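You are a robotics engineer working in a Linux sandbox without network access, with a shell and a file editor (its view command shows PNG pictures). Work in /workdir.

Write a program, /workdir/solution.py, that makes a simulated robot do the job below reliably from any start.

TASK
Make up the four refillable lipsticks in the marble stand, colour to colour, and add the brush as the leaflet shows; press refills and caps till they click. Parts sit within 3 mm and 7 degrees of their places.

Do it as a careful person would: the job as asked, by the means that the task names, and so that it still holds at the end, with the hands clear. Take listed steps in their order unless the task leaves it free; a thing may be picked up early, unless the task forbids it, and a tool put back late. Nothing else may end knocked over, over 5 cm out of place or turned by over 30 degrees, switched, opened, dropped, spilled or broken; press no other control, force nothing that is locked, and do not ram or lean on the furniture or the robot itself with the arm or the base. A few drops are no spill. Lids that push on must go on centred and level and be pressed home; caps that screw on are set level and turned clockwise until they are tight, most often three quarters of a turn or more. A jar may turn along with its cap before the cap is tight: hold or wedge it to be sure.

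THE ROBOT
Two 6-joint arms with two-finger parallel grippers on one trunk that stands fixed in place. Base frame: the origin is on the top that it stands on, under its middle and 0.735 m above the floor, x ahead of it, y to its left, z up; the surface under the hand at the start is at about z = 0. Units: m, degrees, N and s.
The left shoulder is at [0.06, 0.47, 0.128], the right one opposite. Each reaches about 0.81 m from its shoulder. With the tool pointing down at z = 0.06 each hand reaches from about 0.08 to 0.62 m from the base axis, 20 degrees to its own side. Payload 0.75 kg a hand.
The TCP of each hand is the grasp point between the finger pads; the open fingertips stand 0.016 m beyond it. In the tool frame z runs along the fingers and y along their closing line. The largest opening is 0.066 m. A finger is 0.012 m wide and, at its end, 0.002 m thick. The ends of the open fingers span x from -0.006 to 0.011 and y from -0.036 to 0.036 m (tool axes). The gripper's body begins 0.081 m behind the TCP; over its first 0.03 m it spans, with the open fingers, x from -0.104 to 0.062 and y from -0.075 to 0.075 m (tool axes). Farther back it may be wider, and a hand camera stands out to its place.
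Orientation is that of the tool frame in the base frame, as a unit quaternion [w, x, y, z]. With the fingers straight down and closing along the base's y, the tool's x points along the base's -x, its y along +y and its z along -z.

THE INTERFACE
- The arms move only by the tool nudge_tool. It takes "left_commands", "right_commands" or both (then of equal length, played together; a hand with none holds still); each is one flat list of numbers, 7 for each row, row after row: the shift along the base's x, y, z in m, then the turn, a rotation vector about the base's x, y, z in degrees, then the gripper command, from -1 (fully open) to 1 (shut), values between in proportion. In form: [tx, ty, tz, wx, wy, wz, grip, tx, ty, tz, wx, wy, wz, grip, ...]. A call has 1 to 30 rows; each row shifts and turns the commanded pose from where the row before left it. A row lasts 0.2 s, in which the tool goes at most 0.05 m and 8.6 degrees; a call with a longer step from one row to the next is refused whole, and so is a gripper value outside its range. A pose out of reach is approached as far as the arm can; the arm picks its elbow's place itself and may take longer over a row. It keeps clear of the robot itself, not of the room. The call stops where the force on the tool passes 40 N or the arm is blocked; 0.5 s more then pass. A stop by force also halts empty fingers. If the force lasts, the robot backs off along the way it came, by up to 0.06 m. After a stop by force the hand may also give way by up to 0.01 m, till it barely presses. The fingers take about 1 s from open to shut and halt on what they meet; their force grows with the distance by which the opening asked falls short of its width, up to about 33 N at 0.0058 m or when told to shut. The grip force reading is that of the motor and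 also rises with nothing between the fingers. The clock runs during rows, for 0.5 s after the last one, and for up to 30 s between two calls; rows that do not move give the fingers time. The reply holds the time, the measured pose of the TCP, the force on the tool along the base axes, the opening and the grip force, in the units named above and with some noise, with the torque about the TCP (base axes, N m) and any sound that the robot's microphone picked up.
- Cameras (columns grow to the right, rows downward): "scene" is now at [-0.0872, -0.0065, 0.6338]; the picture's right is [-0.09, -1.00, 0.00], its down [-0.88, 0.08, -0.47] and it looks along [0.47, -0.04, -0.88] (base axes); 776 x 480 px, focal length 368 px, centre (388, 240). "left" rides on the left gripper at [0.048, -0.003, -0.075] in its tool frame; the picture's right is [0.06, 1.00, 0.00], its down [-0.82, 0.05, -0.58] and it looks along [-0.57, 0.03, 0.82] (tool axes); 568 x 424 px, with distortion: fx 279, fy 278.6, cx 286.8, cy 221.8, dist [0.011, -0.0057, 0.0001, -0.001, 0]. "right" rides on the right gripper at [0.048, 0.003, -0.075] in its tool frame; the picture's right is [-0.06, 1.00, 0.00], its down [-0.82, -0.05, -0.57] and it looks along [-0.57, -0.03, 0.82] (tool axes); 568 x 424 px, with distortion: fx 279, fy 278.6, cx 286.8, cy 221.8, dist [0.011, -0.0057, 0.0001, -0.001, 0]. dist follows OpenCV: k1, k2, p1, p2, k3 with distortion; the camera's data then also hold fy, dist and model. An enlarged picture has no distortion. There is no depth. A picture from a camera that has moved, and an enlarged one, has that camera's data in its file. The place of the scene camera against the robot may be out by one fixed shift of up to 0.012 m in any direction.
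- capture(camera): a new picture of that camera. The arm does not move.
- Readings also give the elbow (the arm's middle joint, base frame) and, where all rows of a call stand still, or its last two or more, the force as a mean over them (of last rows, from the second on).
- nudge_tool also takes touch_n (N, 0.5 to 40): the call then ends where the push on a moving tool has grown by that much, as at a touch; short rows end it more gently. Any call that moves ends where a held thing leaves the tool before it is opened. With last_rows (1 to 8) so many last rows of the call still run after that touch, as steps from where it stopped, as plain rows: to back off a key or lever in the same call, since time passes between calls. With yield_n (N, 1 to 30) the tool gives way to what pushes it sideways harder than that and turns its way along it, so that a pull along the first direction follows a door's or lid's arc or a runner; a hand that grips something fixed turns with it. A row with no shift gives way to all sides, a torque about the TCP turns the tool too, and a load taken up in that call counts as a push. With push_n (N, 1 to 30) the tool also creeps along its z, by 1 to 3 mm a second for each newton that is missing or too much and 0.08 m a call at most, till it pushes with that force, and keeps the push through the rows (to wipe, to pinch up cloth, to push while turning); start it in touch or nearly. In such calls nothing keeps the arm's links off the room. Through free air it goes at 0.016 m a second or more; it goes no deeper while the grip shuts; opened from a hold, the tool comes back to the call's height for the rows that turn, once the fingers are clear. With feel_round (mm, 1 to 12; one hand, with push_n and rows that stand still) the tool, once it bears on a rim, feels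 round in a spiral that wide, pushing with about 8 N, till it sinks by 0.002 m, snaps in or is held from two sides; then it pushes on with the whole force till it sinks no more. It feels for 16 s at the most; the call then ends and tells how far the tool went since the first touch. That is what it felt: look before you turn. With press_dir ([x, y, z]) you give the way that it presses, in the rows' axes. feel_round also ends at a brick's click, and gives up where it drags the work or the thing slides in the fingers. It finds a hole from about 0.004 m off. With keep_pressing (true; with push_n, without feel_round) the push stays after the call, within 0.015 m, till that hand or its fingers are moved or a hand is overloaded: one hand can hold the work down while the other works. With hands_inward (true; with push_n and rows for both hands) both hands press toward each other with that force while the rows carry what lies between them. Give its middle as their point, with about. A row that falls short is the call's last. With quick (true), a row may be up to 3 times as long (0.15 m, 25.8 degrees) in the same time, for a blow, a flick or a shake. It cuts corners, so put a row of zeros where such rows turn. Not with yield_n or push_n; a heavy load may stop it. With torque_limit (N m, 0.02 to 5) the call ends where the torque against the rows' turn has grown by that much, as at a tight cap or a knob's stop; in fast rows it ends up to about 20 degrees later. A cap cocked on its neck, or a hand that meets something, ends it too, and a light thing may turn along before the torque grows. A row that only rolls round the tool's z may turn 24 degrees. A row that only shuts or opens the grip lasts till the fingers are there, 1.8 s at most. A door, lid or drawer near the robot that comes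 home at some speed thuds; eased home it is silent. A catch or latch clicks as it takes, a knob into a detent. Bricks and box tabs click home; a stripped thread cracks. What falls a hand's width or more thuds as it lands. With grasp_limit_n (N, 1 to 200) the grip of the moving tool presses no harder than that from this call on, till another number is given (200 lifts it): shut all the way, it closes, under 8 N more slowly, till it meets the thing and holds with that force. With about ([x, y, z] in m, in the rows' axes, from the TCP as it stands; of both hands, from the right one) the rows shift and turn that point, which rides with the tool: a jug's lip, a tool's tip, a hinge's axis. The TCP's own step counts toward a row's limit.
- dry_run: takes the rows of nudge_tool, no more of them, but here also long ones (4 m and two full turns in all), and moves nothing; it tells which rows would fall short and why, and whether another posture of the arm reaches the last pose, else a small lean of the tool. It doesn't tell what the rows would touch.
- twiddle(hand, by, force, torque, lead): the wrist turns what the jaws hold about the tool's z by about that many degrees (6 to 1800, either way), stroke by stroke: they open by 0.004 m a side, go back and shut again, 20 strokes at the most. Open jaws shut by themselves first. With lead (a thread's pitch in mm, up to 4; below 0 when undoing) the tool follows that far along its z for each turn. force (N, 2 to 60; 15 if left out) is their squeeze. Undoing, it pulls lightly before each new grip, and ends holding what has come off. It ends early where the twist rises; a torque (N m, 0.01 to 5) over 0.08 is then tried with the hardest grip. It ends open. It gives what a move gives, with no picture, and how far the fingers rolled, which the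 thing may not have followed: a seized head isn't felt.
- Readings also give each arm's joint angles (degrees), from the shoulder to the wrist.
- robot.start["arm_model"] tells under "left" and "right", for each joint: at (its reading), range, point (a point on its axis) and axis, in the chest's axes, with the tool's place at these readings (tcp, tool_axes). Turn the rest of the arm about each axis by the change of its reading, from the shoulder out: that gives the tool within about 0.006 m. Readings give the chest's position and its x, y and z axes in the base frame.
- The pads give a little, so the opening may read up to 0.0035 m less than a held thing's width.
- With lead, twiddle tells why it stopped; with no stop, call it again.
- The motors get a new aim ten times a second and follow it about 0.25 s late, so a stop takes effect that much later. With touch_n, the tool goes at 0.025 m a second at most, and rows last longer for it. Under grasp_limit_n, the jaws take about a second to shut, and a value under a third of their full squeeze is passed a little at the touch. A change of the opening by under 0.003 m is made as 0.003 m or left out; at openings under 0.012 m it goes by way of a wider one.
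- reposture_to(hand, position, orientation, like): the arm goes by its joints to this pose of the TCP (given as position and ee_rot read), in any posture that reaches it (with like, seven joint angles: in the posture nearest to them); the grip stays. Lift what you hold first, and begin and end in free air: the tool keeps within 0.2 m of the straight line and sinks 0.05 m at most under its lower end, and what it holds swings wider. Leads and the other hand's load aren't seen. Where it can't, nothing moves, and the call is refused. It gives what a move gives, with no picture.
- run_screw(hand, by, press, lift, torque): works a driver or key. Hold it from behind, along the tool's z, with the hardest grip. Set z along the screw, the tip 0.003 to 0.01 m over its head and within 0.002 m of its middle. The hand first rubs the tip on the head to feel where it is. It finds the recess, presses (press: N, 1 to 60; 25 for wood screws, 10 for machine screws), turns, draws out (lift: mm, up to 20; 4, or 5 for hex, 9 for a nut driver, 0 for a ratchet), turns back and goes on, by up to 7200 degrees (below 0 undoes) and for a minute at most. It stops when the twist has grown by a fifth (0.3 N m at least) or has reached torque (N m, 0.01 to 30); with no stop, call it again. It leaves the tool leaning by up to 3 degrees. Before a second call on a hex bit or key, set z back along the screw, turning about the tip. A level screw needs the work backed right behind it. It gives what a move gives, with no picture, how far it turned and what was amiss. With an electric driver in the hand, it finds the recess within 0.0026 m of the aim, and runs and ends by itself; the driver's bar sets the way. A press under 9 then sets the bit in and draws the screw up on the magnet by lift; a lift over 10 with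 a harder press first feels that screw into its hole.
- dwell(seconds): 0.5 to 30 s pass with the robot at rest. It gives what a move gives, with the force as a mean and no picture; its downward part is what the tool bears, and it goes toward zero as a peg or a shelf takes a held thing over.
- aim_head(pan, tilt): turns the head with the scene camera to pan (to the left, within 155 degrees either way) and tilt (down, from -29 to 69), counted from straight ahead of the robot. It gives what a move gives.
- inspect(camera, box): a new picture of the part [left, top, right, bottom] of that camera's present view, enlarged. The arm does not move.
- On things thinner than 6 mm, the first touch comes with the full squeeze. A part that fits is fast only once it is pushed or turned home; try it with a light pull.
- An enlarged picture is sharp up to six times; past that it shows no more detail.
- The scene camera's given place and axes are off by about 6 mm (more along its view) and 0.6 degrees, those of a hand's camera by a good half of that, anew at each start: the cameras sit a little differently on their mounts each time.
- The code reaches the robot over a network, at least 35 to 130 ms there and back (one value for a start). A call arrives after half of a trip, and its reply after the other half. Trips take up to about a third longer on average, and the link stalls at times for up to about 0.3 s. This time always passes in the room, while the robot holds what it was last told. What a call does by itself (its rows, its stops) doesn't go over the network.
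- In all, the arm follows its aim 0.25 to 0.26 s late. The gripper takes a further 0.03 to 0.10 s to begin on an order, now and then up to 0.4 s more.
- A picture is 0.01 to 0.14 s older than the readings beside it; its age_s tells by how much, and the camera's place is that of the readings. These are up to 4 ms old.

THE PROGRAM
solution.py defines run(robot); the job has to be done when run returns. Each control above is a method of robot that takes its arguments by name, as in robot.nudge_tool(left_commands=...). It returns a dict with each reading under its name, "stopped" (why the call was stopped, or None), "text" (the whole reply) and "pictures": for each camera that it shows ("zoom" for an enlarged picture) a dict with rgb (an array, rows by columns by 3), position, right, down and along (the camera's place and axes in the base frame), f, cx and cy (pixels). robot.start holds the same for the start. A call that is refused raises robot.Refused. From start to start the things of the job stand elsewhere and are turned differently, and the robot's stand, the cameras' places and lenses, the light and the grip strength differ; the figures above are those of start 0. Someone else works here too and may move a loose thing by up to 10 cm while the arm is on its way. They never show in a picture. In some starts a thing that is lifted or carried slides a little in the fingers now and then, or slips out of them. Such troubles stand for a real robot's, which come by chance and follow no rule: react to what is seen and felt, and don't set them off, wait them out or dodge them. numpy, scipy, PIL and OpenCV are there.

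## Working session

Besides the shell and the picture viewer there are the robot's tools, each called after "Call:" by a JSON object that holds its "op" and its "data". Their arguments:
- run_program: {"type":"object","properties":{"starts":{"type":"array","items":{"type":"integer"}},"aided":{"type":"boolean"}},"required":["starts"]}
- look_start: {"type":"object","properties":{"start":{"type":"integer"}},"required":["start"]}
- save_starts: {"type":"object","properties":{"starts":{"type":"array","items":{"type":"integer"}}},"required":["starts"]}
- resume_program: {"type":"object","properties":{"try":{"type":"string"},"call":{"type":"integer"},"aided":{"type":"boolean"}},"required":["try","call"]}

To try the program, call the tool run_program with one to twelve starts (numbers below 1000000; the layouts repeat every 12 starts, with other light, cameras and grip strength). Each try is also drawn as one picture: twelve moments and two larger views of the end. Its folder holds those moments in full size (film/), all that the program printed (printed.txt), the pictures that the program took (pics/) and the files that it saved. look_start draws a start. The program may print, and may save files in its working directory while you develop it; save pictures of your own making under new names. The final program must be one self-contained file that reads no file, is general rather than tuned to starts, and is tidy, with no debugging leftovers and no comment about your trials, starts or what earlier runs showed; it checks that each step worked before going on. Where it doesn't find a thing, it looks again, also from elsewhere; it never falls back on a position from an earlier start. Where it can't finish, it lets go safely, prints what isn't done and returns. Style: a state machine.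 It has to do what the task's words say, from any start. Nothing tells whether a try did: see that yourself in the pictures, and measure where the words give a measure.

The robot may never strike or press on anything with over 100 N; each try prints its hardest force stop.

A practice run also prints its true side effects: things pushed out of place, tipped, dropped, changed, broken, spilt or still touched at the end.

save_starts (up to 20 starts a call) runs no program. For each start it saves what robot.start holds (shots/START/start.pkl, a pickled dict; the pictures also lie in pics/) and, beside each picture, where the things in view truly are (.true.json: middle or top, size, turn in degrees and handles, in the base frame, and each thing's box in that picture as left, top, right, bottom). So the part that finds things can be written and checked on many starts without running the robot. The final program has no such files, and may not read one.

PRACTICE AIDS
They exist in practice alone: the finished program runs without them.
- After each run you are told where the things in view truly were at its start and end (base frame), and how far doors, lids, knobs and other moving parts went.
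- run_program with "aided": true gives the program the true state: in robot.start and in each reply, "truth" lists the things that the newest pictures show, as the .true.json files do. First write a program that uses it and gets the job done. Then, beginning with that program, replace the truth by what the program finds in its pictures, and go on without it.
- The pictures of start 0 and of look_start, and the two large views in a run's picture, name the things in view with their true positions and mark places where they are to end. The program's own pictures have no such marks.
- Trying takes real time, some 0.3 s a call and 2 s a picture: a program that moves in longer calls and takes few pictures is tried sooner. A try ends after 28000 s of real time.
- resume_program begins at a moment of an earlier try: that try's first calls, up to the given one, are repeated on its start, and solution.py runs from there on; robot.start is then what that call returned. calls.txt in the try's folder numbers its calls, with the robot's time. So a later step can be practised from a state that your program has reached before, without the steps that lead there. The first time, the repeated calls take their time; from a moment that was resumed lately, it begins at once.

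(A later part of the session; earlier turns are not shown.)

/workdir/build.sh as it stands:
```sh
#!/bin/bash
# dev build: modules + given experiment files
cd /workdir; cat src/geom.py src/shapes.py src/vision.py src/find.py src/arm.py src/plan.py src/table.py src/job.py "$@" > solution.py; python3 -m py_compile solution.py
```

```bash
cd /workdir && cat src/table.py src/find.py; cat lg.sh; cat src/x_brush.py
```

```text
# ---------------------------------------------------------------- what is known of the table

class Table:
    """The stand, the leaflet's easel and the parts, and the plans for moving a hand among them."""

    def __init__(self, hands):
        self.hands, self.stand, self.easel = hands, None, None
        self.parts, below = [], [None] * 4
        for kind, sockets in (("case", (3, 2, 1, 0)), ("refill", (0, 1, 2, 3)), ("cap", (3, 2, 1, 0))):
            for socket in sockets:
                below[socket] = Part(kind, socket, below[socket])
                self.parts.append(below[socket])
        self.parts.append(Part("brush", 4))

    def placed(self):
        return [part for part in self.parts if part.pose is not None]

    def move_stand(self, stand):
        self.stand = pose(rot(Z * heading(stand[:3, 0])), [*stand[:2, 3], STAND.height])
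        for part in self.parts:
            if part.seated:
                part.pose = part.place(self.stand)

    def on_stand(self, place):
        return (np.abs(apply(inv(self.stand), place)[:2]) < STAND.half_size).all()

    def is_free(self, place, room=0.0):
        """Whether a place is neither within this room of a known part nor part of the leaflet's pictures."""
        back, side, _ = (-1, 0, 0) if self.easel is None else apply(inv(self.easel), place)
        return (back < -0.01 or abs(side) > 0.22 + 0.5 * back) and all(
            Solid(part.pose, part.shape.length, part.shape.radius).distance(place) > room for part in self.placed())

    def erase(self, view, camera, margin, also=(), but=None):
        """Take the colours of the labels and of the known parts out of a picture, and there also these others."""
        for colour, label in enumerate(STAND.labels):
            corners = label + np.array(list(itertools.product((-1, 1), (-1, 1), (0,)))) * [*STAND.label_half, 0]
            view.erase(apply(inv(camera) @ self.stand, corners), [colour, *also], margin)
        for part in self.placed():
            if part is not but:
                view.erase(apply(inv(camera), part.hull), [part.marker, GOLD, *also], margin)

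    def solids(self, but=None, floor=0.0):
        """Everything that a hand must keep clear of."""
        solids = [Solid(shift((floor - 1) * Z), 1, 2), Solid(pose(rot(-14 * DEG * Y), 0), 0.7, 0.055)]
        solids += [Solid(shift(hand.chain.points[0] * [1, 1, 0]), 0.2, 0.06) for hand in self.hands]
        if self.stand is not None:
            solids.append(Solid(self.stand @ shift(-STAND.height * Z), STAND.height, half=STAND.half_size))
        if self.easel is not None:
            solids.append(Solid(self.easel @ pose(rot(30 * DEG * Y), 0) @ shift(0.04 * X), 0.31, half=(0.05, 0.215)))
        return solids + [Solid(part.pose, part.shape.length, part.shape.radius) for part in self.placed() if part is not but]

    def raised(self, T, load=None):
        """The pose over T at which the hand, and its load (points in the tool's frame), clear every part."""
        top = max([part.hull[:, 2].max() for part in self.placed()] + [0.05])
        points = np.vstack([GRIPPER, Fingers.middle] + ([] if load is None else [load]))
        return shift(max(top + 0.02 - apply(T, points)[:, 2].min(), 0) * Z) @ T

    def blockers(self, hand, tool, gap, load=None):
        """What hides the stand from the hand's camera at this pose of the tool, in the camera's frame."""
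        bodies = Fingers(gap).hulls + ([] if load is None else [load])
        bodies += [apply(inv(tool), part.hull) for part in self.placed() if self.on_stand(part.middle)]
        return [apply(hand.mount, points) for points in bodies]

    def best_pick(self, hand, part, P, held):
        """The cheapest way to take the part from pose P into this hold: its cost and the tool's pose."""
        solids = self.solids(part, min(FLOOR, apply(P, part.shape.hull)[:, 2].min()))
        options = []
        for spin in range(0, 360, 20 if abs(P[2, 2]) > 0.7 else 180):
            T = P @ spun(spin) @ inv(held)
            cost = sum(crowding(way, part.width + 18 * MM, solids) for way in (T, T @ FAR))
            cost += 3 * sum(norm(twist(T, bad) * [30, 30, 30, 2, 2, 2]) < 1 for bad in part.bad_grips)
            options.append((cost if cost > 30 else cost + strain(hand, T) + strain(hand, self.raised(T @ FAR)), T))
        return cheapest(options)

    def best_drops(self, hand, part, held, poses):
        """The twelve cheapest of these poses to bring the held part to, as costs and poses."""
        solids, options = self.solids(part), []
        for P in poses:
            T = P @ inv(held)
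            cost = crowding(T, part.width + 10 * MM, solids) + crowding(T @ FAR, part.width + 10 * MM, solids)
            cost += sum(shortfall(solid.distance(apply(P, part.shape.hull)).min(), 2 * MM, 15 * MM)
                        for solid in solids[1:] if P[2, 3] < FLOOR + part.shape.radius and not self.on_stand(P[:3, 3]))
            if cost < 30:
                cost += strain(hand, T) + strain(hand, self.raised(T, apply(held, part.shape.hull)))
            options.append((cost, P))
        return sorted(options, key=lambda option: option[0])[:12]

    def stand_shown(self, hand, part, held, P):
        """How many of the stand's edge points the hand's camera sees well with the part over its seat P."""
        tool = shift((part.kind.mouths[0] - part.kind.home + 4 * MM) * Z) @ P @ inv(held)
        stand = hand.mount @ inv(tool) @ self.stand
        hand.lens.hide(self.blockers(hand, tool, part.width, apply(held, part.shape.hull)))
        eye = inv(stand)[:3, 3]
        return hand.lens.shows(apply(stand, STAND.edges(eye)[:, :3])).sum() * ramp(eye[2], 45 * MM, 30 * MM)

    def best_use(self, hand, part, held):
        """Where the part is best taken in this hold: home, or to bare table to be gripped better, standing or lying.
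        Returns the cost, the part's pose there, and whether that is its home."""
        seats = self.best_drops(hand, part, held, [part.place(self.stand) @ spun(spin) for spin in range(0, 360, 15)])
        best = cheapest((cost + shortfall(self.stand_shown(hand, part, held, P), 40, 200), P, True) for cost, P in seats)
        spots = [shift(spot) @ spun(spin) for spot in apply(self.stand, SPARE) for spin in range(0, 360, 30)]
        if best[0] > 5 and not part.is_brush:
            cost, P = self.best_drops(hand, part, held, spots)[0]
            best = cheapest([best, (cost + 5, P, False)])
        if best[0] > 9:
            lying = [spot @ way for spot in spots for way in resting(part.shape, False)]
            regrip = part.hold(55 if part.is_brush else 43, part.shape.radius < 10 * MM)
            best = cheapest([best] + [(cost + 9 + self.best_pick(hand, part, P, regrip)[0], P, False)
                                      for cost, P in self.best_drops(hand, part, held, lying)])
        return best

    def best_grip(self, part):
        """The cost of the best way to pick the part up, the hand for it, and the tool's pose in the part's frame."""
        best = (np.inf, None, None)
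        for hand in self.hands:
            if norm((part.middle - hand.chain.points[0])[:2]) < 0.68:
                for cost, held in part.holds():
                    if cost < best[0]:
                        pick, T = self.best_pick(hand, part, part.pose, held)
                        if cost + pick < min(best[0], 30):
                            use = 0 if part.seated else self.best_use(hand, part, held)[0]
                            best = cheapest([best, (cost + pick + use, hand, inv(part.pose) @ T)])
        return best

    def best_lookout(self, part):
        """The hand that looks down on a part most easily, a long one lying across its picture, and its pose for that."""
        solids, over = self.solids(), shift(part.middle + (0.06 + 0.5 * part.shape.length) * Z)
        poses = [self.raised(over @ spun(spin) @ pose(DOWN, 0)) for spin in range(0, 360, 30)]
        return cheapest((crowding(T, hand.widest, solids) + strain(hand, T) + norm(part.middle - hand.chain.points[0])
                         + 2 * part.is_brush * (T[:3, 0] @ part.pose[:3, 2]) ** 2, hand, T)
                        for hand in self.hands for T in poses)[1:]


# ---------------------------------------------------------------- finding things on the table

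def stitch(tiles):
    """One picture from enlarged parts of the same view."""
    spots = np.array([[tiles[0][key] - tile[key] for key in ("cx", "cy")] for tile in tiles])
    width, height = (spots.max(0) + tiles[0]["rgb"].shape[1::-1]).astype(int) - 1
    rgb = np.zeros((height, width, 3), np.uint8)
    for tile, spot in zip(tiles, spots):
        cv2.warpAffine(tile["rgb"], np.c_[np.eye(2), spot], (width, height), rgb, borderMode=cv2.BORDER_TRANSPARENT)
    return dict(tiles[0], rgb=rgb)


def at_height(camera, point, height):
    """Where the line of sight through the point meets this height."""
    eye = camera[:3, 3]
    return eye + (point - eye) * (height - eye[2]) / min(point[2] - eye[2], -1e-3)


def blobs(view, camera, material, height, least):
    """Places at this height behind the patches of a material that cover the least area (square mm), largest first."""
    mask = cv2.morphologyEx(np.uint8(view.maps[material] > 0.5), cv2.MORPH_CLOSE, np.ones((5, 5), np.uint8))
    _, _, stats, middles = cv2.connectedComponentsWithStats(mask)
    found = []
    for area, pixel in zip(stats[1:, cv2.CC_STAT_AREA], middles[1:]):
        place = at_height(camera, apply(camera, view.rays(pixel)), height)
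        size = area * (apply(inv(camera), place)[2] / view.f / MM) ** 2
        if least < size < 3000 and on_table(place):
            found.append((size, place))
    return [place for _, place in sorted(found, key=lambda blob: -blob[0])]


def on_table(place):
    return -0.13 < place[0] < 0.55 and abs(place[1]) < 0.5


def spot_stand(view, camera):
    """The stand anywhere in the picture, from pairs of its labels: its pose, or None."""
    spots = [blobs(view, camera, colour, STAND.height, 100) for colour in range(4)]
    guesses = []
    for i, j in itertools.combinations(range(4), 2):
        for a, b in itertools.product(spots[i], spots[j]):
            if abs(norm(b - a) / norm(STAND.labels[j] - STAND.labels[i]) - 1) < 0.12:
                R = rot(Z * heading(b - a))
                guesses.append(inv(camera) @ pose(R, a - R @ STAND.labels[i]))
    if not guesses:
        return None
    T, share = find_stand(view, view.search(STAND, guesses, 5 * MM)[1], 10 * MM)
    return camera @ T if share > 0.35 else None


def marble_white(view, T):
    """The colour that the camera gives to white, from the stand's top (T: its pose in the camera's frame)."""
    spots = np.array(list(itertools.product(np.arange(-120, 121, 4), np.arange(-14, 32, 4), (0,)))) * MM
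    pixels = view.project(apply(T, spots))
    columns, rows = pixels[view.holds(pixels)].astype(int).T
    colours = view.rgb[rows, columns].astype(float)
    colours = colours[colours.min(1) >= np.percentile(colours.min(1), 60)]
    return np.median(colours / (colours.mean(1, keepdims=True) + 1e-6), axis=0)


def spot_easel(view, camera):
    """The foot of the leaflet's board, a white strip with bare table before it and at its ends; x runs backward."""
    cell = 4 * MM
    plan = np.stack(np.meshgrid(np.arange(0.1, 0.6, cell), np.arange(-0.55, 0.55, cell), 0), -1)[:, :, 0]
    blue = cv2.remap(cv2.GaussianBlur(view.image[..., 2] / (view.image.sum(2) + 1), (0, 0), 2),
                     np.float32(view.project(apply(inv(camera), plan))), None, cv2.INTER_LINEAR)
    white = ramp(blue, 0.32, 0.012)
    offsets = np.stack(np.meshgrid(*[np.arange(-64, 65) * cell] * 2), -1)
    best = (0.3, None)
    for turn in np.arange(-40, 41, 2) * DEG:
        back, side = (offsets @ rot(Z * turn)[:2, :2]).transpose(2, 0, 1)
        strip, before = np.abs(back - 0.01) < 0.01, np.abs(back + 0.01) < 0.01
        zones = [(strip & piece, before & piece) for piece in (np.abs(side - s) < 0.07 for s in (-0.14, 0, 0.14))]
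        zones += [(strip & (np.abs(side - s * 0.19) < 0.02), strip & (np.abs(side - s * 0.23) < 0.02)) for s in (1, -1)]
        contrasts = [cv2.filter2D(white, -1, np.float32(a / a.sum() - b / b.sum())) for a, b in zones]
        _, score, _, (i, j) = cv2.minMaxLoc((np.min(contrasts, 0) + np.mean(contrasts, 0)) / 2)
        best = likeliest([best, (score, pose(rot(Z * turn), plan[j, i]))])
    return best[1]


def resting(shape, or_standing):
    """Poses of a part that lies over the origin along x, either way up, and if wanted that of it standing there."""
    turns = [rot(Y * k * np.pi / 2) for k in (1, -1)]
    return [pose(R, shape.radius * Z - R @ shape.middle) for R in turns] + [np.eye(4)] * or_standing


def attitudes(shape):
    """The ways in which a part can rest on the table, as poses with its middle over the origin."""
    steps = 12 if shape.length < 0.1 else 36
    turns = [rot(Z * turn) @ rot(Y * np.pi / 2) for turn in np.arange(steps) * 2 * np.pi / steps]
    turns += [np.eye(3), rot(X * np.pi)] if shape.length < 0.1 else []
    return [pose(R, (shape.radius if abs(R[2, 2]) < 0.5 else shape.length / 2) * Z - R @ shape.middle) for R in turns]


def quality(view, shape, T, share):
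    return float(np.sqrt(share * view.match(shape, T, MM)[0] * view.purity(shape, T)))


def refine(view, camera, shape, P, rise, turn):
    """Fit a resting part near pose P, whose height and heading are good to rise (mm) and turn (degrees).
    Returns how well it fits, from 0 to 1, and its pose."""
    back = inv(camera)
    weights = trust([10, 10, rise], [1.5, 1.5, turn], back[:3, :3])
    T, share = view.locate(shape, back @ P, 3 * MM, 2 * rise * MM, weights)
    return quality(view, shape, T, share), camera @ T


def laid(camera, shape, place, floor, ways):
    """Poses of a part that rests at the floor's height in each of these ways, in the line of sight through a place."""
    heights = [floor + apply(A, shape.middle)[2] for A in ways]
    return [shift(at_height(camera, place, height) + (floor - height) * Z) @ A for A, height in zip(ways, heights)]


def sight(view, camera, shape, guesses, radius, rise):
    """The likeliest pose within the radius of one of the guesses, whose heights are good to rise (mm), and its fit."""
    matches, weights = [], np.array([10.0, 10.0, rise]) ** -2
    for P in guesses:
        score, T = view.match(shape, inv(camera) @ P, radius)
        middle = apply(camera @ T, shape.middle)
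        ray = middle - camera[:3, 3]
        slide = (apply(P, shape.middle) - middle) @ (weights * ray) / (ray @ (weights * ray))
        matches.append((score + 0.05 * (P[2, 2] > 0.5), shift(slide * ray) @ camera @ T))
    matches.sort(key=lambda match: -match[0])
    return likeliest(refine(view, camera, shape, P, rise, 12) if score > 0.3 else (0, P) for score, P in matches[:3])


def discern(view, camera, shape, place):
    """The part near a place, however it lies or leans: how well it fits, from 0 to 1, and its pose."""
    back, guesses = inv(camera), []
    outward = unit(place - camera[:3, 3])
    tilts, step = ((0, 20, 40, 65, 90, 120, 180), 20) if shape.length < 0.1 else ((0, 30, 60, 76, 90, 104), 10)
    for tilt in tilts:
        for turn in range(0, 360, 360 if tilt % 180 == 0 else step * (1 + (tilt < 45))):
            R = rot(Z * turn * DEG) @ rot(Y * tilt * DEG)
            guesses.append(view.match(shape, back @ pose(R, place - R @ shape.middle), 20 * MM))
    guesses.sort(key=lambda guess: -guess[0])
    best = (0, None)
    for _, T in guesses[:8]:
        _, T = view.search(shape, [back @ shift(depth * MM * outward) @ camera @ T for depth in (-14, -7, 0, 7, 14)], 5 * MM)
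        for _ in range(2):
            T, share = view.locate(shape, T, 3 * MM, 8 * MM, trust(10, 8))
        best = likeliest([best, (quality(view, shape, T, share), camera @ T)])
    return best


def spots_of(view, camera, material, least=20):
    """Places, at least 20 mm apart, where the material shows."""
    places = []
    for place in blobs(view, camera, material, 20 * MM, least):
        if all(norm(place - other) > 20 * MM for other in places):
            places.append(place)
    return places
#!/bin/bash
# lg.sh RUN [from-call] [to-call]
awk -v a=${2:-0} -v b=${3:-99999} '$1>=a && $1<=b' /workdir/runs/$1*/log.txt | grep -vE "^[0-9]+ [0-9]+ (approach|grasp|carry|align|insert|press|release|choose) $" | grep -v "travel cost 0.0" | cut -c1-${W:-135}

_choose = Job.choose
def choose(self):
    for p in self.table.parts:
        if p.name not in ('brush', 'plum case'): p.tries = 99
    return _choose(self)
Job.choose = choose
```

```bash
cd /workdir && ./build.sh src/devlog.py && wc -l solution.py
```

```text
1723 solution.py
```

Call:
{"op": "run_program", "data": {"starts": [0,1,3,9], "aided": true}}

```text
start 0: the program ran to its end; ended at 738 s after 520 calls; force stops 0; side effects: none; picture: runs/018_start0/film.png
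truly, at the start (base frame, m): marble stand middle [0.15, -0.011, 0.013], turned -98.0 degrees; lipstick case middle [0.058, 0.287, 0.019], turned -88.0 degrees; lipstick case middle [0.123, 0.197, 0.019], turned -88.0 degrees; lipstick case middle [0.059, 0.202, 0.019], turned -88.0 degrees; lipstick case middle [0.118, 0.284, 0.019], turned -88.0 degrees; short lip brush middle [0.225, -0.282, 0.017], turned -10.0 degrees; lipstick refill middle [0.154, -0.234, 0.032], turned -100.0 degrees; refill case cap middle [0.241, 0.203, 0.028], turned -88.0 degrees; lipstick refill middle [0.07, -0.219, 0.032], turned -50.0 degrees; refill case cap middle [0.18, 0.293, 0.028], turned -88.0 degrees; lipstick refill middle [0.156, -0.306, 0.032], turned 0.0 degrees; refill case cap middle [0.242, 0.289, 0.028], turned -88.0 degrees; lipstick refill middle [0.072, -0.29, 0.032], turned 50.0 degrees; refill case cap middle [0.181, 0.207, 0.028], turned -88.0 degrees; refill leaflet middle [0.523, 0.021, 0.133], turned -94.0 degrees; case tray middle [0.15, 0.246, 0.008], turned -88.0 degrees
truly, at the end (base frame, m): marble stand middle [0.15, -0.011, 0.013], turned -98.0 degrees; lipstick case middle [0.17, 0.083, 0.029], turned -94.0 degrees; lipstick case middle [0.162, 0.033, 0.029], turned -99.0 degrees; lipstick case middle [0.155, -0.016, 0.029], turned -98.0 degrees; lipstick case middle [0.147, -0.066, 0.029], turned -58.0 degrees; short lip brush middle [0.141, -0.111, 0.069], turned -143.0 degrees; refill case cap middle [0.17, 0.083, 0.068], turned -124.0 degrees; refill case cap middle [0.162, 0.033, 0.068], turned -92.0 degrees; refill case cap middle [0.155, -0.016, 0.068], turned -88.0 degrees; refill case cap middle [0.147, -0.066, 0.068], turned -55.0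 degrees; refill tray middle [0.137, -0.267, 0.009], turned -100.0 degrees; case tray middle [0.149, 0.246, 0.008], turned -88.0 degrees
All four lipsticks are made up and the brush is in place.
real 811 s

start 1: the program ran to its end; ended at 1022 s after 681 calls; force stops 3, the hardest at 49 N; side effects: none; picture: runs/018_start1/film.png
truly, at the start (base frame, m): marble stand middle [0.143, -0.025, 0.013], turned -112.0 degrees; lipstick case middle [0.064, 0.285, 0.019], turned -87.0 degrees; lipstick case middle [0.13, 0.195, 0.019], turned -87.0 degrees; lipstick case middle [0.066, 0.2, 0.019], turned -87.0 degrees; lipstick case middle [0.124, 0.283, 0.019], turned -87.0 degrees; short lip brush middle [0.245, -0.285, 0.017], turned -4.0 degrees; lipstick refill middle [0.169, -0.246, 0.032], turned -94.0 degrees; refill case cap middle [0.248, 0.202, 0.028], turned -87.0 degrees; lipstick refill middle [0.084, -0.24, 0.032], turned -44.0 degrees; refill case cap middle [0.186, 0.291, 0.028], turned -87.0 degrees; lipstick refill middle [0.179, -0.317, 0.032], turned 6.0 degrees; refill case cap middle [0.248, 0.288, 0.028], turned -87.0 degrees; lipstick refill middle [0.094, -0.311, 0.032], turned 56.0 degrees; refill case cap middle [0.188, 0.205, 0.028], turned -87.0 degrees; refill leaflet middle [0.493, -0.083, 0.133], turned -85.0 degrees; case tray middle [0.156, 0.244, 0.008], turned -87.0 degrees
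truly, at the end (base frame, m): marble stand middle [0.143, -0.025, 0.013], turned -112.0 degrees; lipstick case middle [0.184, 0.063, 0.029], turned -98.0 degrees; lipstick case middle [0.165, 0.016, 0.029], turned -72.0 degrees; lipstick case middle [0.147, -0.03, 0.029], turned -52.0 degrees; lipstick case middle [0.128, -0.076, 0.029], turned -82.0 degrees; short lip brush middle [0.276, -0.046, 0.005], turned -3.0 degrees; refill case cap middle [0.184, 0.063, 0.068], turned -139.0 degrees; refill case cap middle [0.165, 0.016, 0.068], turned -109.0 degrees; refill case cap middle [0.147, -0.03, 0.068], turned -108.0 degrees; refill case cap middle [0.128, -0.076, 0.068], turned -69.0 degrees; refill tray middle [0.158, -0.271, 0.009], turned -93.0 degrees; case tray middle [0.156, 0.244, 0.008], turned -87.0 degrees; refill leaflet middle [0.493, -0.083, 0.133], turned -85.0 degrees
grasp: stopped in row 2 (right hand): the force on the tool passed its limit at 40 N (the readings are from after the stop); the commanded pose is now the measured one
lower: stopped in row 3 (right hand): the force on the tool passed its limit at 49 N (the readings are from after the stop); the commanded pose is now the measured one
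grasp: stopped in row 2 (right hand): the force on the tool passed its limit at 48 N (the readings are from after the stop); the commanded pose is now the measured one
grasp: the fingers don't get round the part
grasp: the fingers don't get round the part
grasp: the fingers don't get round the part
Not done: brush
real 1074 s

start 3: the program ran to its end; ended at 698 s after 482 calls; force stops 0; side effects: none; picture: runs/018_start3/film.png
truly, at the start (base frame, m): marble stand middle [0.131, -0.011, 0.013], turned -87.0 degrees; lipstick case middle [0.022, 0.31, 0.019], turned -95.0 degrees; lipstick case middle [0.075, 0.211, 0.019], turned -95.0 degrees; lipstick case middle [0.012, 0.225, 0.019], turned -95.0 degrees; lipstick case middle [0.081, 0.299, 0.019], turned -95.0 degrees; short lip brush middle [0.2, -0.271, 0.017], turned -8.0 degrees; lipstick refill middle [0.127, -0.227, 0.032], turned -98.0 degrees; refill case cap middle [0.192, 0.202, 0.028], turned -95.0 degrees; lipstick refill middle [0.042, -0.215, 0.032], turned -48.0 degrees; refill case cap middle [0.144, 0.299, 0.028], turned -95.0 degrees; lipstick refill middle [0.132, -0.298, 0.032], turned 2.0 degrees; refill case cap middle [0.205, 0.287, 0.028], turned -95.0 degrees; lipstick refill middle [0.048, -0.286, 0.032], turned 52.0 degrees; refill case cap middle [0.133, 0.214, 0.028], turned -95.0 degrees; refill leaflet middle [0.467, -0.127, 0.133], turned -94.0 degrees; refill tray middle [0.112, -0.26, 0.009], turned -98.0 degrees
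truly, at the end (base frame, m): marble stand middle [0.131, -0.011, 0.013], turned -87.0 degrees; lipstick case middle [0.133, 0.086, 0.029], turned -75.0 degrees; lipstick case middle [0.135, 0.036, 0.029], turned -107.0 degrees; lipstick case middle [0.137, -0.014, 0.029], turned -70.0 degrees; lipstick case middle [0.139, -0.065, 0.029], turned -92.0 degrees; short lip brush middle [0.141, -0.11, 0.069], turned -147.0 degrees; refill case cap middle [0.133, 0.086, 0.068], turned -121.0 degrees; refill case cap middle [0.135, 0.036, 0.068], turned -70.0 degrees; refill case cap middle [0.137, -0.014, 0.068], turned -75.0 degrees; refill case cap middle [0.139, -0.065, 0.068], turned -146.0 degrees; refill tray middle [0.112, -0.258, 0.009], turned -97.0 degrees; case tray middle [0.107, 0.257, 0.008], turned -95.0 degrees; refill leaflet middle [0.467, -0.127, 0.133], turned -94.0 degrees
All four lipsticks are made up and the brush is in place.
real 750 s

start 9: the program ran to its end; ended at 1071 s after 694 calls; force stops 2, the hardest at 65 N; side effects: none; picture: runs/018_start9/film.png
truly, at the start (base frame, m): marble stand middle [0.13, -0.029, 0.013], turned -80.0 degrees; lipstick case middle [0.021, 0.272, 0.019], turned -86.0 degrees; lipstick case middle [0.09, 0.184, 0.019], turned -86.0 degrees; lipstick case middle [0.025, 0.187, 0.019], turned -86.0 degrees; lipstick case middle [0.081, 0.272, 0.019], turned -86.0 degrees; short lip brush middle [0.182, -0.273, 0.017], turned -3.0 degrees; lipstick refill middle [0.105, -0.236, 0.032], turned -93.0 degrees; refill case cap middle [0.207, 0.195, 0.028], turned -86.0 degrees; lipstick refill middle [0.02, -0.232, 0.032], turned -43.0 degrees; refill case cap middle [0.142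, 0.282, 0.028], turned -86.0 degrees; lipstick refill middle [0.117, -0.306, 0.032], turned 7.0 degrees; refill case cap middle [0.205, 0.281, 0.028], turned -86.0 degrees; lipstick refill middle [0.032, -0.302, 0.032], turned 57.0 degrees; refill case cap middle [0.147, 0.196, 0.028], turned -86.0 degrees; refill leaflet middle [0.442, -0.077, 0.133], turned -81.0 degrees; case tray middle [0.114, 0.234, 0.008], turned -86.0 degrees
truly, at the end (base frame, m): marble stand middle [0.13, -0.029, 0.013], turned -80.0 degrees; lipstick case middle [0.12, 0.067, 0.029], turned -78.0 degrees; lipstick case middle [0.128, 0.018, 0.029], turned -114.0 degrees; lipstick case middle [0.137, -0.032, 0.029], turned -81.0 degrees; lipstick case middle [0.145, -0.08, 0.029], turned -81.0 degrees; short lip brush middle [0.153, -0.127, 0.069], turned -157.0 degrees; refill case cap middle [0.12, 0.067, 0.068], turned -109.0 degrees; refill case cap middle [0.128, 0.018, 0.068], turned -103.0 degrees; refill case cap middle [0.137, -0.032, 0.068], turned -146.0 degrees; refill case cap middle [0.145, -0.08, 0.068], turned -64.0 degrees; case tray middle [0.114, 0.235, 0.008], turned -85.0 degrees; refill tray middle [0.099, -0.254, 0.009], turned -91.0 degrees; refill leaflet middle [0.442, -0.077, 0.133], turned -81.0 degrees
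align: stopped in row 2 (right hand): the force on the tool passed its limit at 65 N (the readings are from after the stop); the commanded pose is now the measured one
All four lipsticks are made up and the brush is in place.
real 1146 s
```

View /workdir/runs/018_start1/film.png

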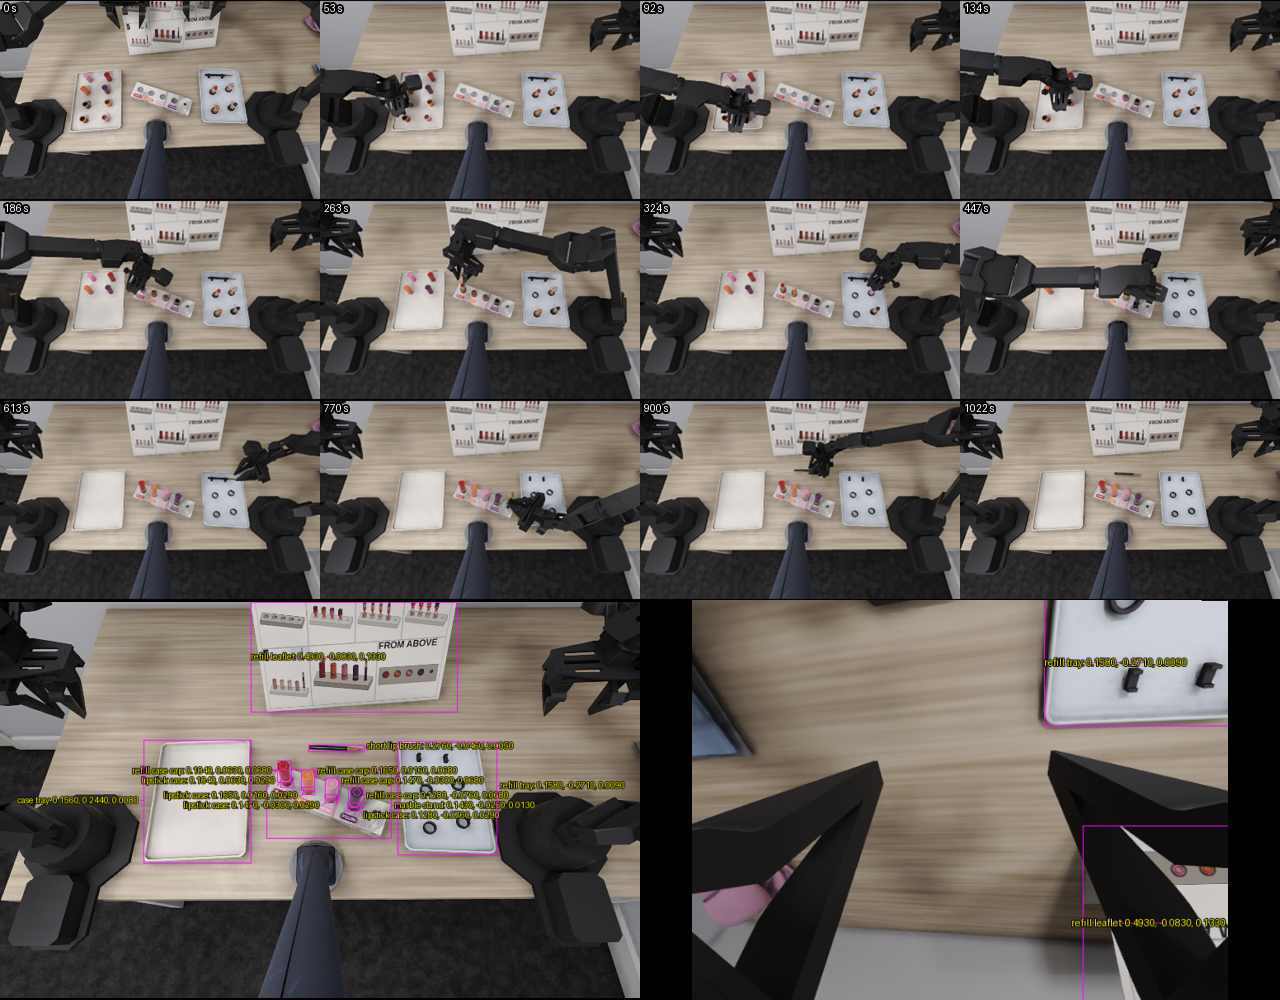

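```bash
cd /workdir; grep -n "plan brush" runs/018_start1/log.txt | head -1; N=$(grep "plan brush" runs/018_start1/log.txt | head -1 | cut -d' ' -f1); W=200 ./lg.sh 018_start1 $N
```

```text
542:442 598 plan brush cost 2.34 right lean 55
442 598 stand 0.99
442 598 check ruby cap 0.84 [-0.4 0.3 -0.6 0.2 0.0 0.0]
442 598 plan brush cost 2.34 right lean 55
448 613 part 0.59 [29.3 18.2 10.8 0.5 -0.1 -4.1]
450 615 part 0.67 [-8.6 4.2 -9.2 1.8 -0.2 1.9]
454 ! stopped in row 2 (right hand): the force on the tool passed its limit at 40 N (the readings are from after the stop); the commanded pose is now the measured one ['stopped in row 2 (right hand): 
454 621 UPSET stopped in row 2 (right hand): the force on the tool passed its limit at 40 N (the readings are from after the stop); the commanded pose is now the measured one
454 621 recover 
455 623 survey 
462 629 overview [164.0 -17.2 27.2 -111.6]
462 629 examine 
465 635 resting brush 0.79 [268.7 -257.4 14.9] [-0.0 -1.0 -0.0] [-17.9 -1.9 -1.0]
465 635 plan brush cost 5.68 right lean 55
469 645 part 0.51 [16.9 3.1 17.6 0.3 -0.0 1.5]
471 647 part 0.72 [6.3 -5.6 -11.8 -1.0 0.0 -3.7]
473 651 at [-0.5 -0.4 0.2 0.1 0.1 -0.1]
474 652 shut 8.5 32.7
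477 656 held 0.93 [3.6 -0.6 -5.8 0.4 -1.5 0.5]
477 656 use cost 0.37 True
479 664 over [107.7 -12.4 131.0 -60.7 56.9 -74.1]
480 664 held 0.77 [1.5 -0.4 5.7 0.0 2.6 0.1]
480 664 stand 0.23
480 664 reconsider 
487 676 overview [164.1 -17.2 27.1 -111.6]
487 676 withdraw 
490 680 held 0.88 [-3.5 0.8 -3.5 -0.4 -3.3 -0.6]
490 680 use cost 0.30 True
492 688 over [103.8 -21.2 138.6 -64.7 42.4 -81.9]
493 688 held 0.75 [2.9 -0.6 4.2 0.3 3.4 0.4]
493 688 stand 0.87
493 688 STAND MOVED [26.9 -21.4 -20.3 -1.2 -0.1 -2.6]
493 688 foot [1.0 -4.3 87.4] [-18.9 17.7 106.2] tilt 3.2
493 688 withdraw 
496 693 held 0.76 [-4.5 -0.5 -3.2 0.2 -4.0 0.2]
496 693 use cost 0.28 True
497 695 over [101.5 -20.9 143.1 -70.6 41.3 -76.3]
498 695 held 0.79 [3.9 1.2 3.7 -0.3 3.6 -0.5]
498 695 stand 0.89
498 695 foot [-1.9 0.5 84.8] [-0.1 2.7 84.9] tilt 4.7
501 700 held 0.76 [0.7 -0.3 -3.5 0.0 -0.2 0.0]
501 700 stand 1.00
501 700 foot [-1.3 0.3 6.5] [-3.5 -3.5 1.1] tilt 5.5
504 704 held 0.82 [-2.6 0.0 1.6 0.0 -1.6 0.1]
504 704 stand 0.96
504 704 foot [-0.0 0.1 8.0] [-0.6 2.3 6.2] tilt 1.0
504 704 aim 
505 706 corrected [-0.8 0.7 4.6]
506 707 corrected [0.5 -0.5 3.5]
507 708 push [0.5 -0.7 1.9] [-0.4 0.9 2.0] 1.9 lag 0.0 False
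507 708 lower 
508 710 push [0.5 0.3 -2.1] [0.8 0.5 4.2] 4.1 lag 1.9 False
509 711 push [3.1 3.5 -2.0] [1.2 -1.4 14.4] 14.3 lag 7.8 False
509 711 BLOCKED 
509 711 feel 
511 ! None ['the right tool went since the first touch: [-0.002, -0.0032, -0.0044]']
511 730 felt [0.1 3.5 -5.6] [3.6 -5.1 13.2]
511 730 lower 
512 731 push [3.1 6.7 -7.7] [3.9 -4.5 23.3] 23.2 lag 3.7 False
512 731 BLOCKED 
512 731 back_out 
515 734 held 0.87 [5.1 0.4 -5.4 -0.5 -2.4 -0.7]
515 734 stand 0.99
515 734 foot [-5.1 0.9 -0.1] [-8.7 -0.8 6.9] tilt 2.2
518 738 held 0.93 [0.2 0.3 0.2 -0.1 0.2 -0.1]
518 738 stand 0.95
518 738 foot [1.0 0.2 6.5] [0.7 1.0 6.2] tilt 1.0
518 738 aim 
519 739 corrected [1.3 -1.3 3.6]
520 740 corrected [-1.2 -0.7 3.1]
521 741 corrected [0.2 -1.0 3.2]
522 742 push [0.3 -0.9 3.2] [0.2 2.0 -0.1] 0.0 lag 1.5 False
523 743 push [1.0 -1.1 1.7] [-0.7 1.6 0.9] 1.0 lag 1.5 False
524 744 corrected [0.3 -0.4 5.4]
525 746 push [-0.6 0.2 2.1] [-0.3 0.7 3.1] 3.2 lag 0.1 False
525 746 lower 
526 747 push [-0.2 1.8 -1.3] [-0.7 -0.9 7.3] 7.4 lag 2.6 False
527 748 push [1.8 2.7 -1.5] [0.3 -3.5 14.9] 15.0 lag 8.2 False
527 748 BLOCKED 
527 748 feel 
529 ! None ['the right tool went since the first touch: [0.0013, -0.0009, -0.0043]']
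529 767 felt [2.6 6.2 -4.8] [0.6 5.6 6.0]
529 767 lower 
530 768 push [3.9 7.7 -4.8] [0.3 0.2 18.9] 19.0 lag 5.7 False
530 768 BLOCKED 
530 768 back_out 
533 772 held 0.82 [-0.4 -0.7 -9.4 0.6 -7.7 1.1]
533 772 stand 0.99
533 772 foot [1.8 1.4 3.9] [-5.4 -5.5 7.4] tilt 7.8
536 776 held 0.94 [1.8 -0.1 2.5 0.0 2.3 0.1]
536 776 stand 0.98
536 776 foot [0.3 -0.3 6.3] [-1.7 4.0 7.0] tilt 2.1
539 778 held 0.95 [0.5 0.0 0.9 -0.0 0.7 -0.0]
539 778 stand 0.96
539 778 foot [-0.9 0.0 7.3] [1.4 0.9 7.6] tilt 0.9
539 778 aim 
540 780 corrected [-0.9 0.3 3.8]
541 781 push [-0.5 0.5 2.8] [-0.1 -2.5 0.9] 0.0 lag 0.8 False
542 782 push [-0.8 0.9 1.1] [-0.2 -1.7 2.9] 2.0 lag 0.6 False
543 783 corrected [0.1 0.7 4.8]
544 784 push [1.9 -0.5 1.6] [-1.1 0.9 0.9] 0.0 lag 0.0 False
545 785 corrected [-1.3 -0.9 4.0]
546 786 corrected [-1.1 0.1 3.5]
547 787 push [-1.0 0.9 2.4] [1.4 -2.6 0.7] 0.0 lag 0.4 False
548 788 corrected [-0.0 1.3 3.8]
549 789 corrected [0.6 0.6 5.8]
550 790 push [0.7 -0.4 0.9] [-1.2 1.1 2.9] 2.2 lag 0.0 False
550 790 lower 
551 792 push [2.4 1.4 -0.8] [-0.5 -0.9 7.7] 7.0 lag 4.1 False
552 793 push [4.1 3.0 -0.8] [-0.6 -3.8 20.9] 20.2 lag 9.9 False
552 793 BLOCKED 
552 793 feel 
554 ! None ['the right tool went since the first touch: [-0.001, 0.0025, -0.0041]']
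554 812 felt [0.1 7.7 -4.3] [-2.4 -0.8 10.0]
554 812 lower 
555 ! stopped in row 3 (right hand): the force on the tool passed its limit at 49 N (the readings are from after the stop); the commanded pose is now the measured one ['stopped in row 3 (right hand): 
555 813 UPSET stopped in row 3 (right hand): the force on the tool passed its limit at 49 N (the readings are from after the stop); the commanded pose is now the measured one
555 813 recover 
555 813 withdraw 
555 813 lay_aside 
556 816 set_down 
559 824 held 0.83 [-11.4 0.2 -14.9 -0.1 -20.4 -0.4]
561 828 push [163.5 162.5 -9.9] [1.0 -0.2 7.7] 6.6 lag 2.1 False
562 829 push [163.5 162.5 -9.9] [0.8 -0.5 9.7] 8.6 lag 5.1 False
565 834 examine 
569 841 resting brush 0.88 [313.7 -35.4 2.8] [0.0 -1.0 -0.0] [-6.8 -4.2 -2.2]
569 841 plan brush cost 3.88 right lean 55
573 855 part 0.82 [24.4 3.9 10.7 0.2 -0.0 -3.3]
575 857 part 0.83 [0.2 -2.9 -0.5 1.2 -0.1 0.5]
580 ! stopped in row 2 (right hand): the force on the tool passed its limit at 48 N (the readings are from after the stop); the commanded pose is now the measured one ['stopped in row 2 (right hand): 
580 863 UPSET stopped in row 2 (right hand): the force on the tool passed its limit at 48 N (the readings are from after the stop); the commanded pose is now the measured one
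580 863 recover 
581 864 survey 
588 871 overview [164.0 -17.2 27.1 -111.6]
588 871 examine 
591 878 resting brush 0.89 [312.4 -33.9 13.2] [0.0 -1.0 -0.1] [-22.7 0.4 1.8]
591 878 plan brush cost 6.19 right lean 55
595 890 part 0.82 [27.0 2.3 3.6 0.5 -0.0 -3.7]
597 892 part 0.84 [0.9 -1.8 -1.7 1.0 -0.1 0.1]
602 898 UPSET the fingers don't get round the part
602 898 recover 
603 900 survey 
610 907 overview [164.0 -17.2 27.1 -111.6]
610 907 examine 
613 914 resting brush 0.30 [312.7 -60.5 1.1] [0.3 -0.9 -0.0] [-23.7 -27.2 -12.4]
613 914 examined brush 0.36 [312.7 -60.5 1.1] [0.3 -0.9 -0.0] [-23.7 -27.2 -12.4]
613 914 survey 
619 924 overview [164.0 -17.2 27.1 -111.6]
619 924 found brush 0.83 [310.3 -35.3 16.6] [-0.0 -1.0 -0.0] True
619 924 examine 
622 932 resting brush 0.87 [304.6 -35.0 3.3] [0.0 -1.0 0.0] [-5.8 0.3 -13.3]
622 932 plan brush cost 6.89 right lean 55
626 944 part 0.80 [24.5 2.8 9.4 0.0 -0.0 -3.2]
628 946 part 0.83 [0.6 -4.4 0.4 0.7 -0.0 0.2]
633 952 UPSET the fingers don't get round the part
633 952 recover 
634 954 survey 
641 960 overview [164.0 -17.2 27.1 -111.6]
641 960 examine 
644 967 resting brush 0.72 [306.9 -38.5 -11.6] [0.0 -1.0 -0.0] [-19.5 -2.0 -23.9]
644 967 plan brush cost 6.97 right lean 55
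649 981 part 0.63 [27.6 16.2 15.7 0.8 0.0 -3.6]
651 983 part 0.85 [-8.2 -13.6 11.0 1.8 -0.1 0.6]
656 989 UPSET the fingers don't get round the part
656 989 recover 
657 990 survey 
664 997 overview [164.0 -17.2 27.1 -111.6]
664 997 examine 
667 1004 resting brush 0.29 [300.6 -42.9 16.0] [-0.5 -0.9 -0.0] [-22.4 -7.0 3.8]
667 1004 examined brush 0.35 [300.6 -42.9 16.0] [-0.5 -0.9 -0.0] [-22.4 -7.0 3.8]
667 1004 survey 
674 1014 overview [164.0 -17.2 27.0 -111.6]
674 1014 found brush 0.85 [291.5 -36.7 16.5] [-0.0 -1.0 -0.0] True
674 1014 inspect 
680 1018 overview [164.0 -17.2 27.1 -111.6]
680 1018 check plum cap 0.76 [0.3 -0.4 -1.2 -1.1 -0.2 -0.0]
680 1018 check petal cap 0.84 [-1.1 0.3 0.3 -0.2 0.5 0.0]
680 1018 check coral cap 0.86 [0.2 -0.8 -0.9 -0.8 -0.5 -0.0]
680 1018 check ruby cap 0.85 [0.8 0.0 -0.9 -0.8 -0.6 -0.0]
680 1018 finish 
```

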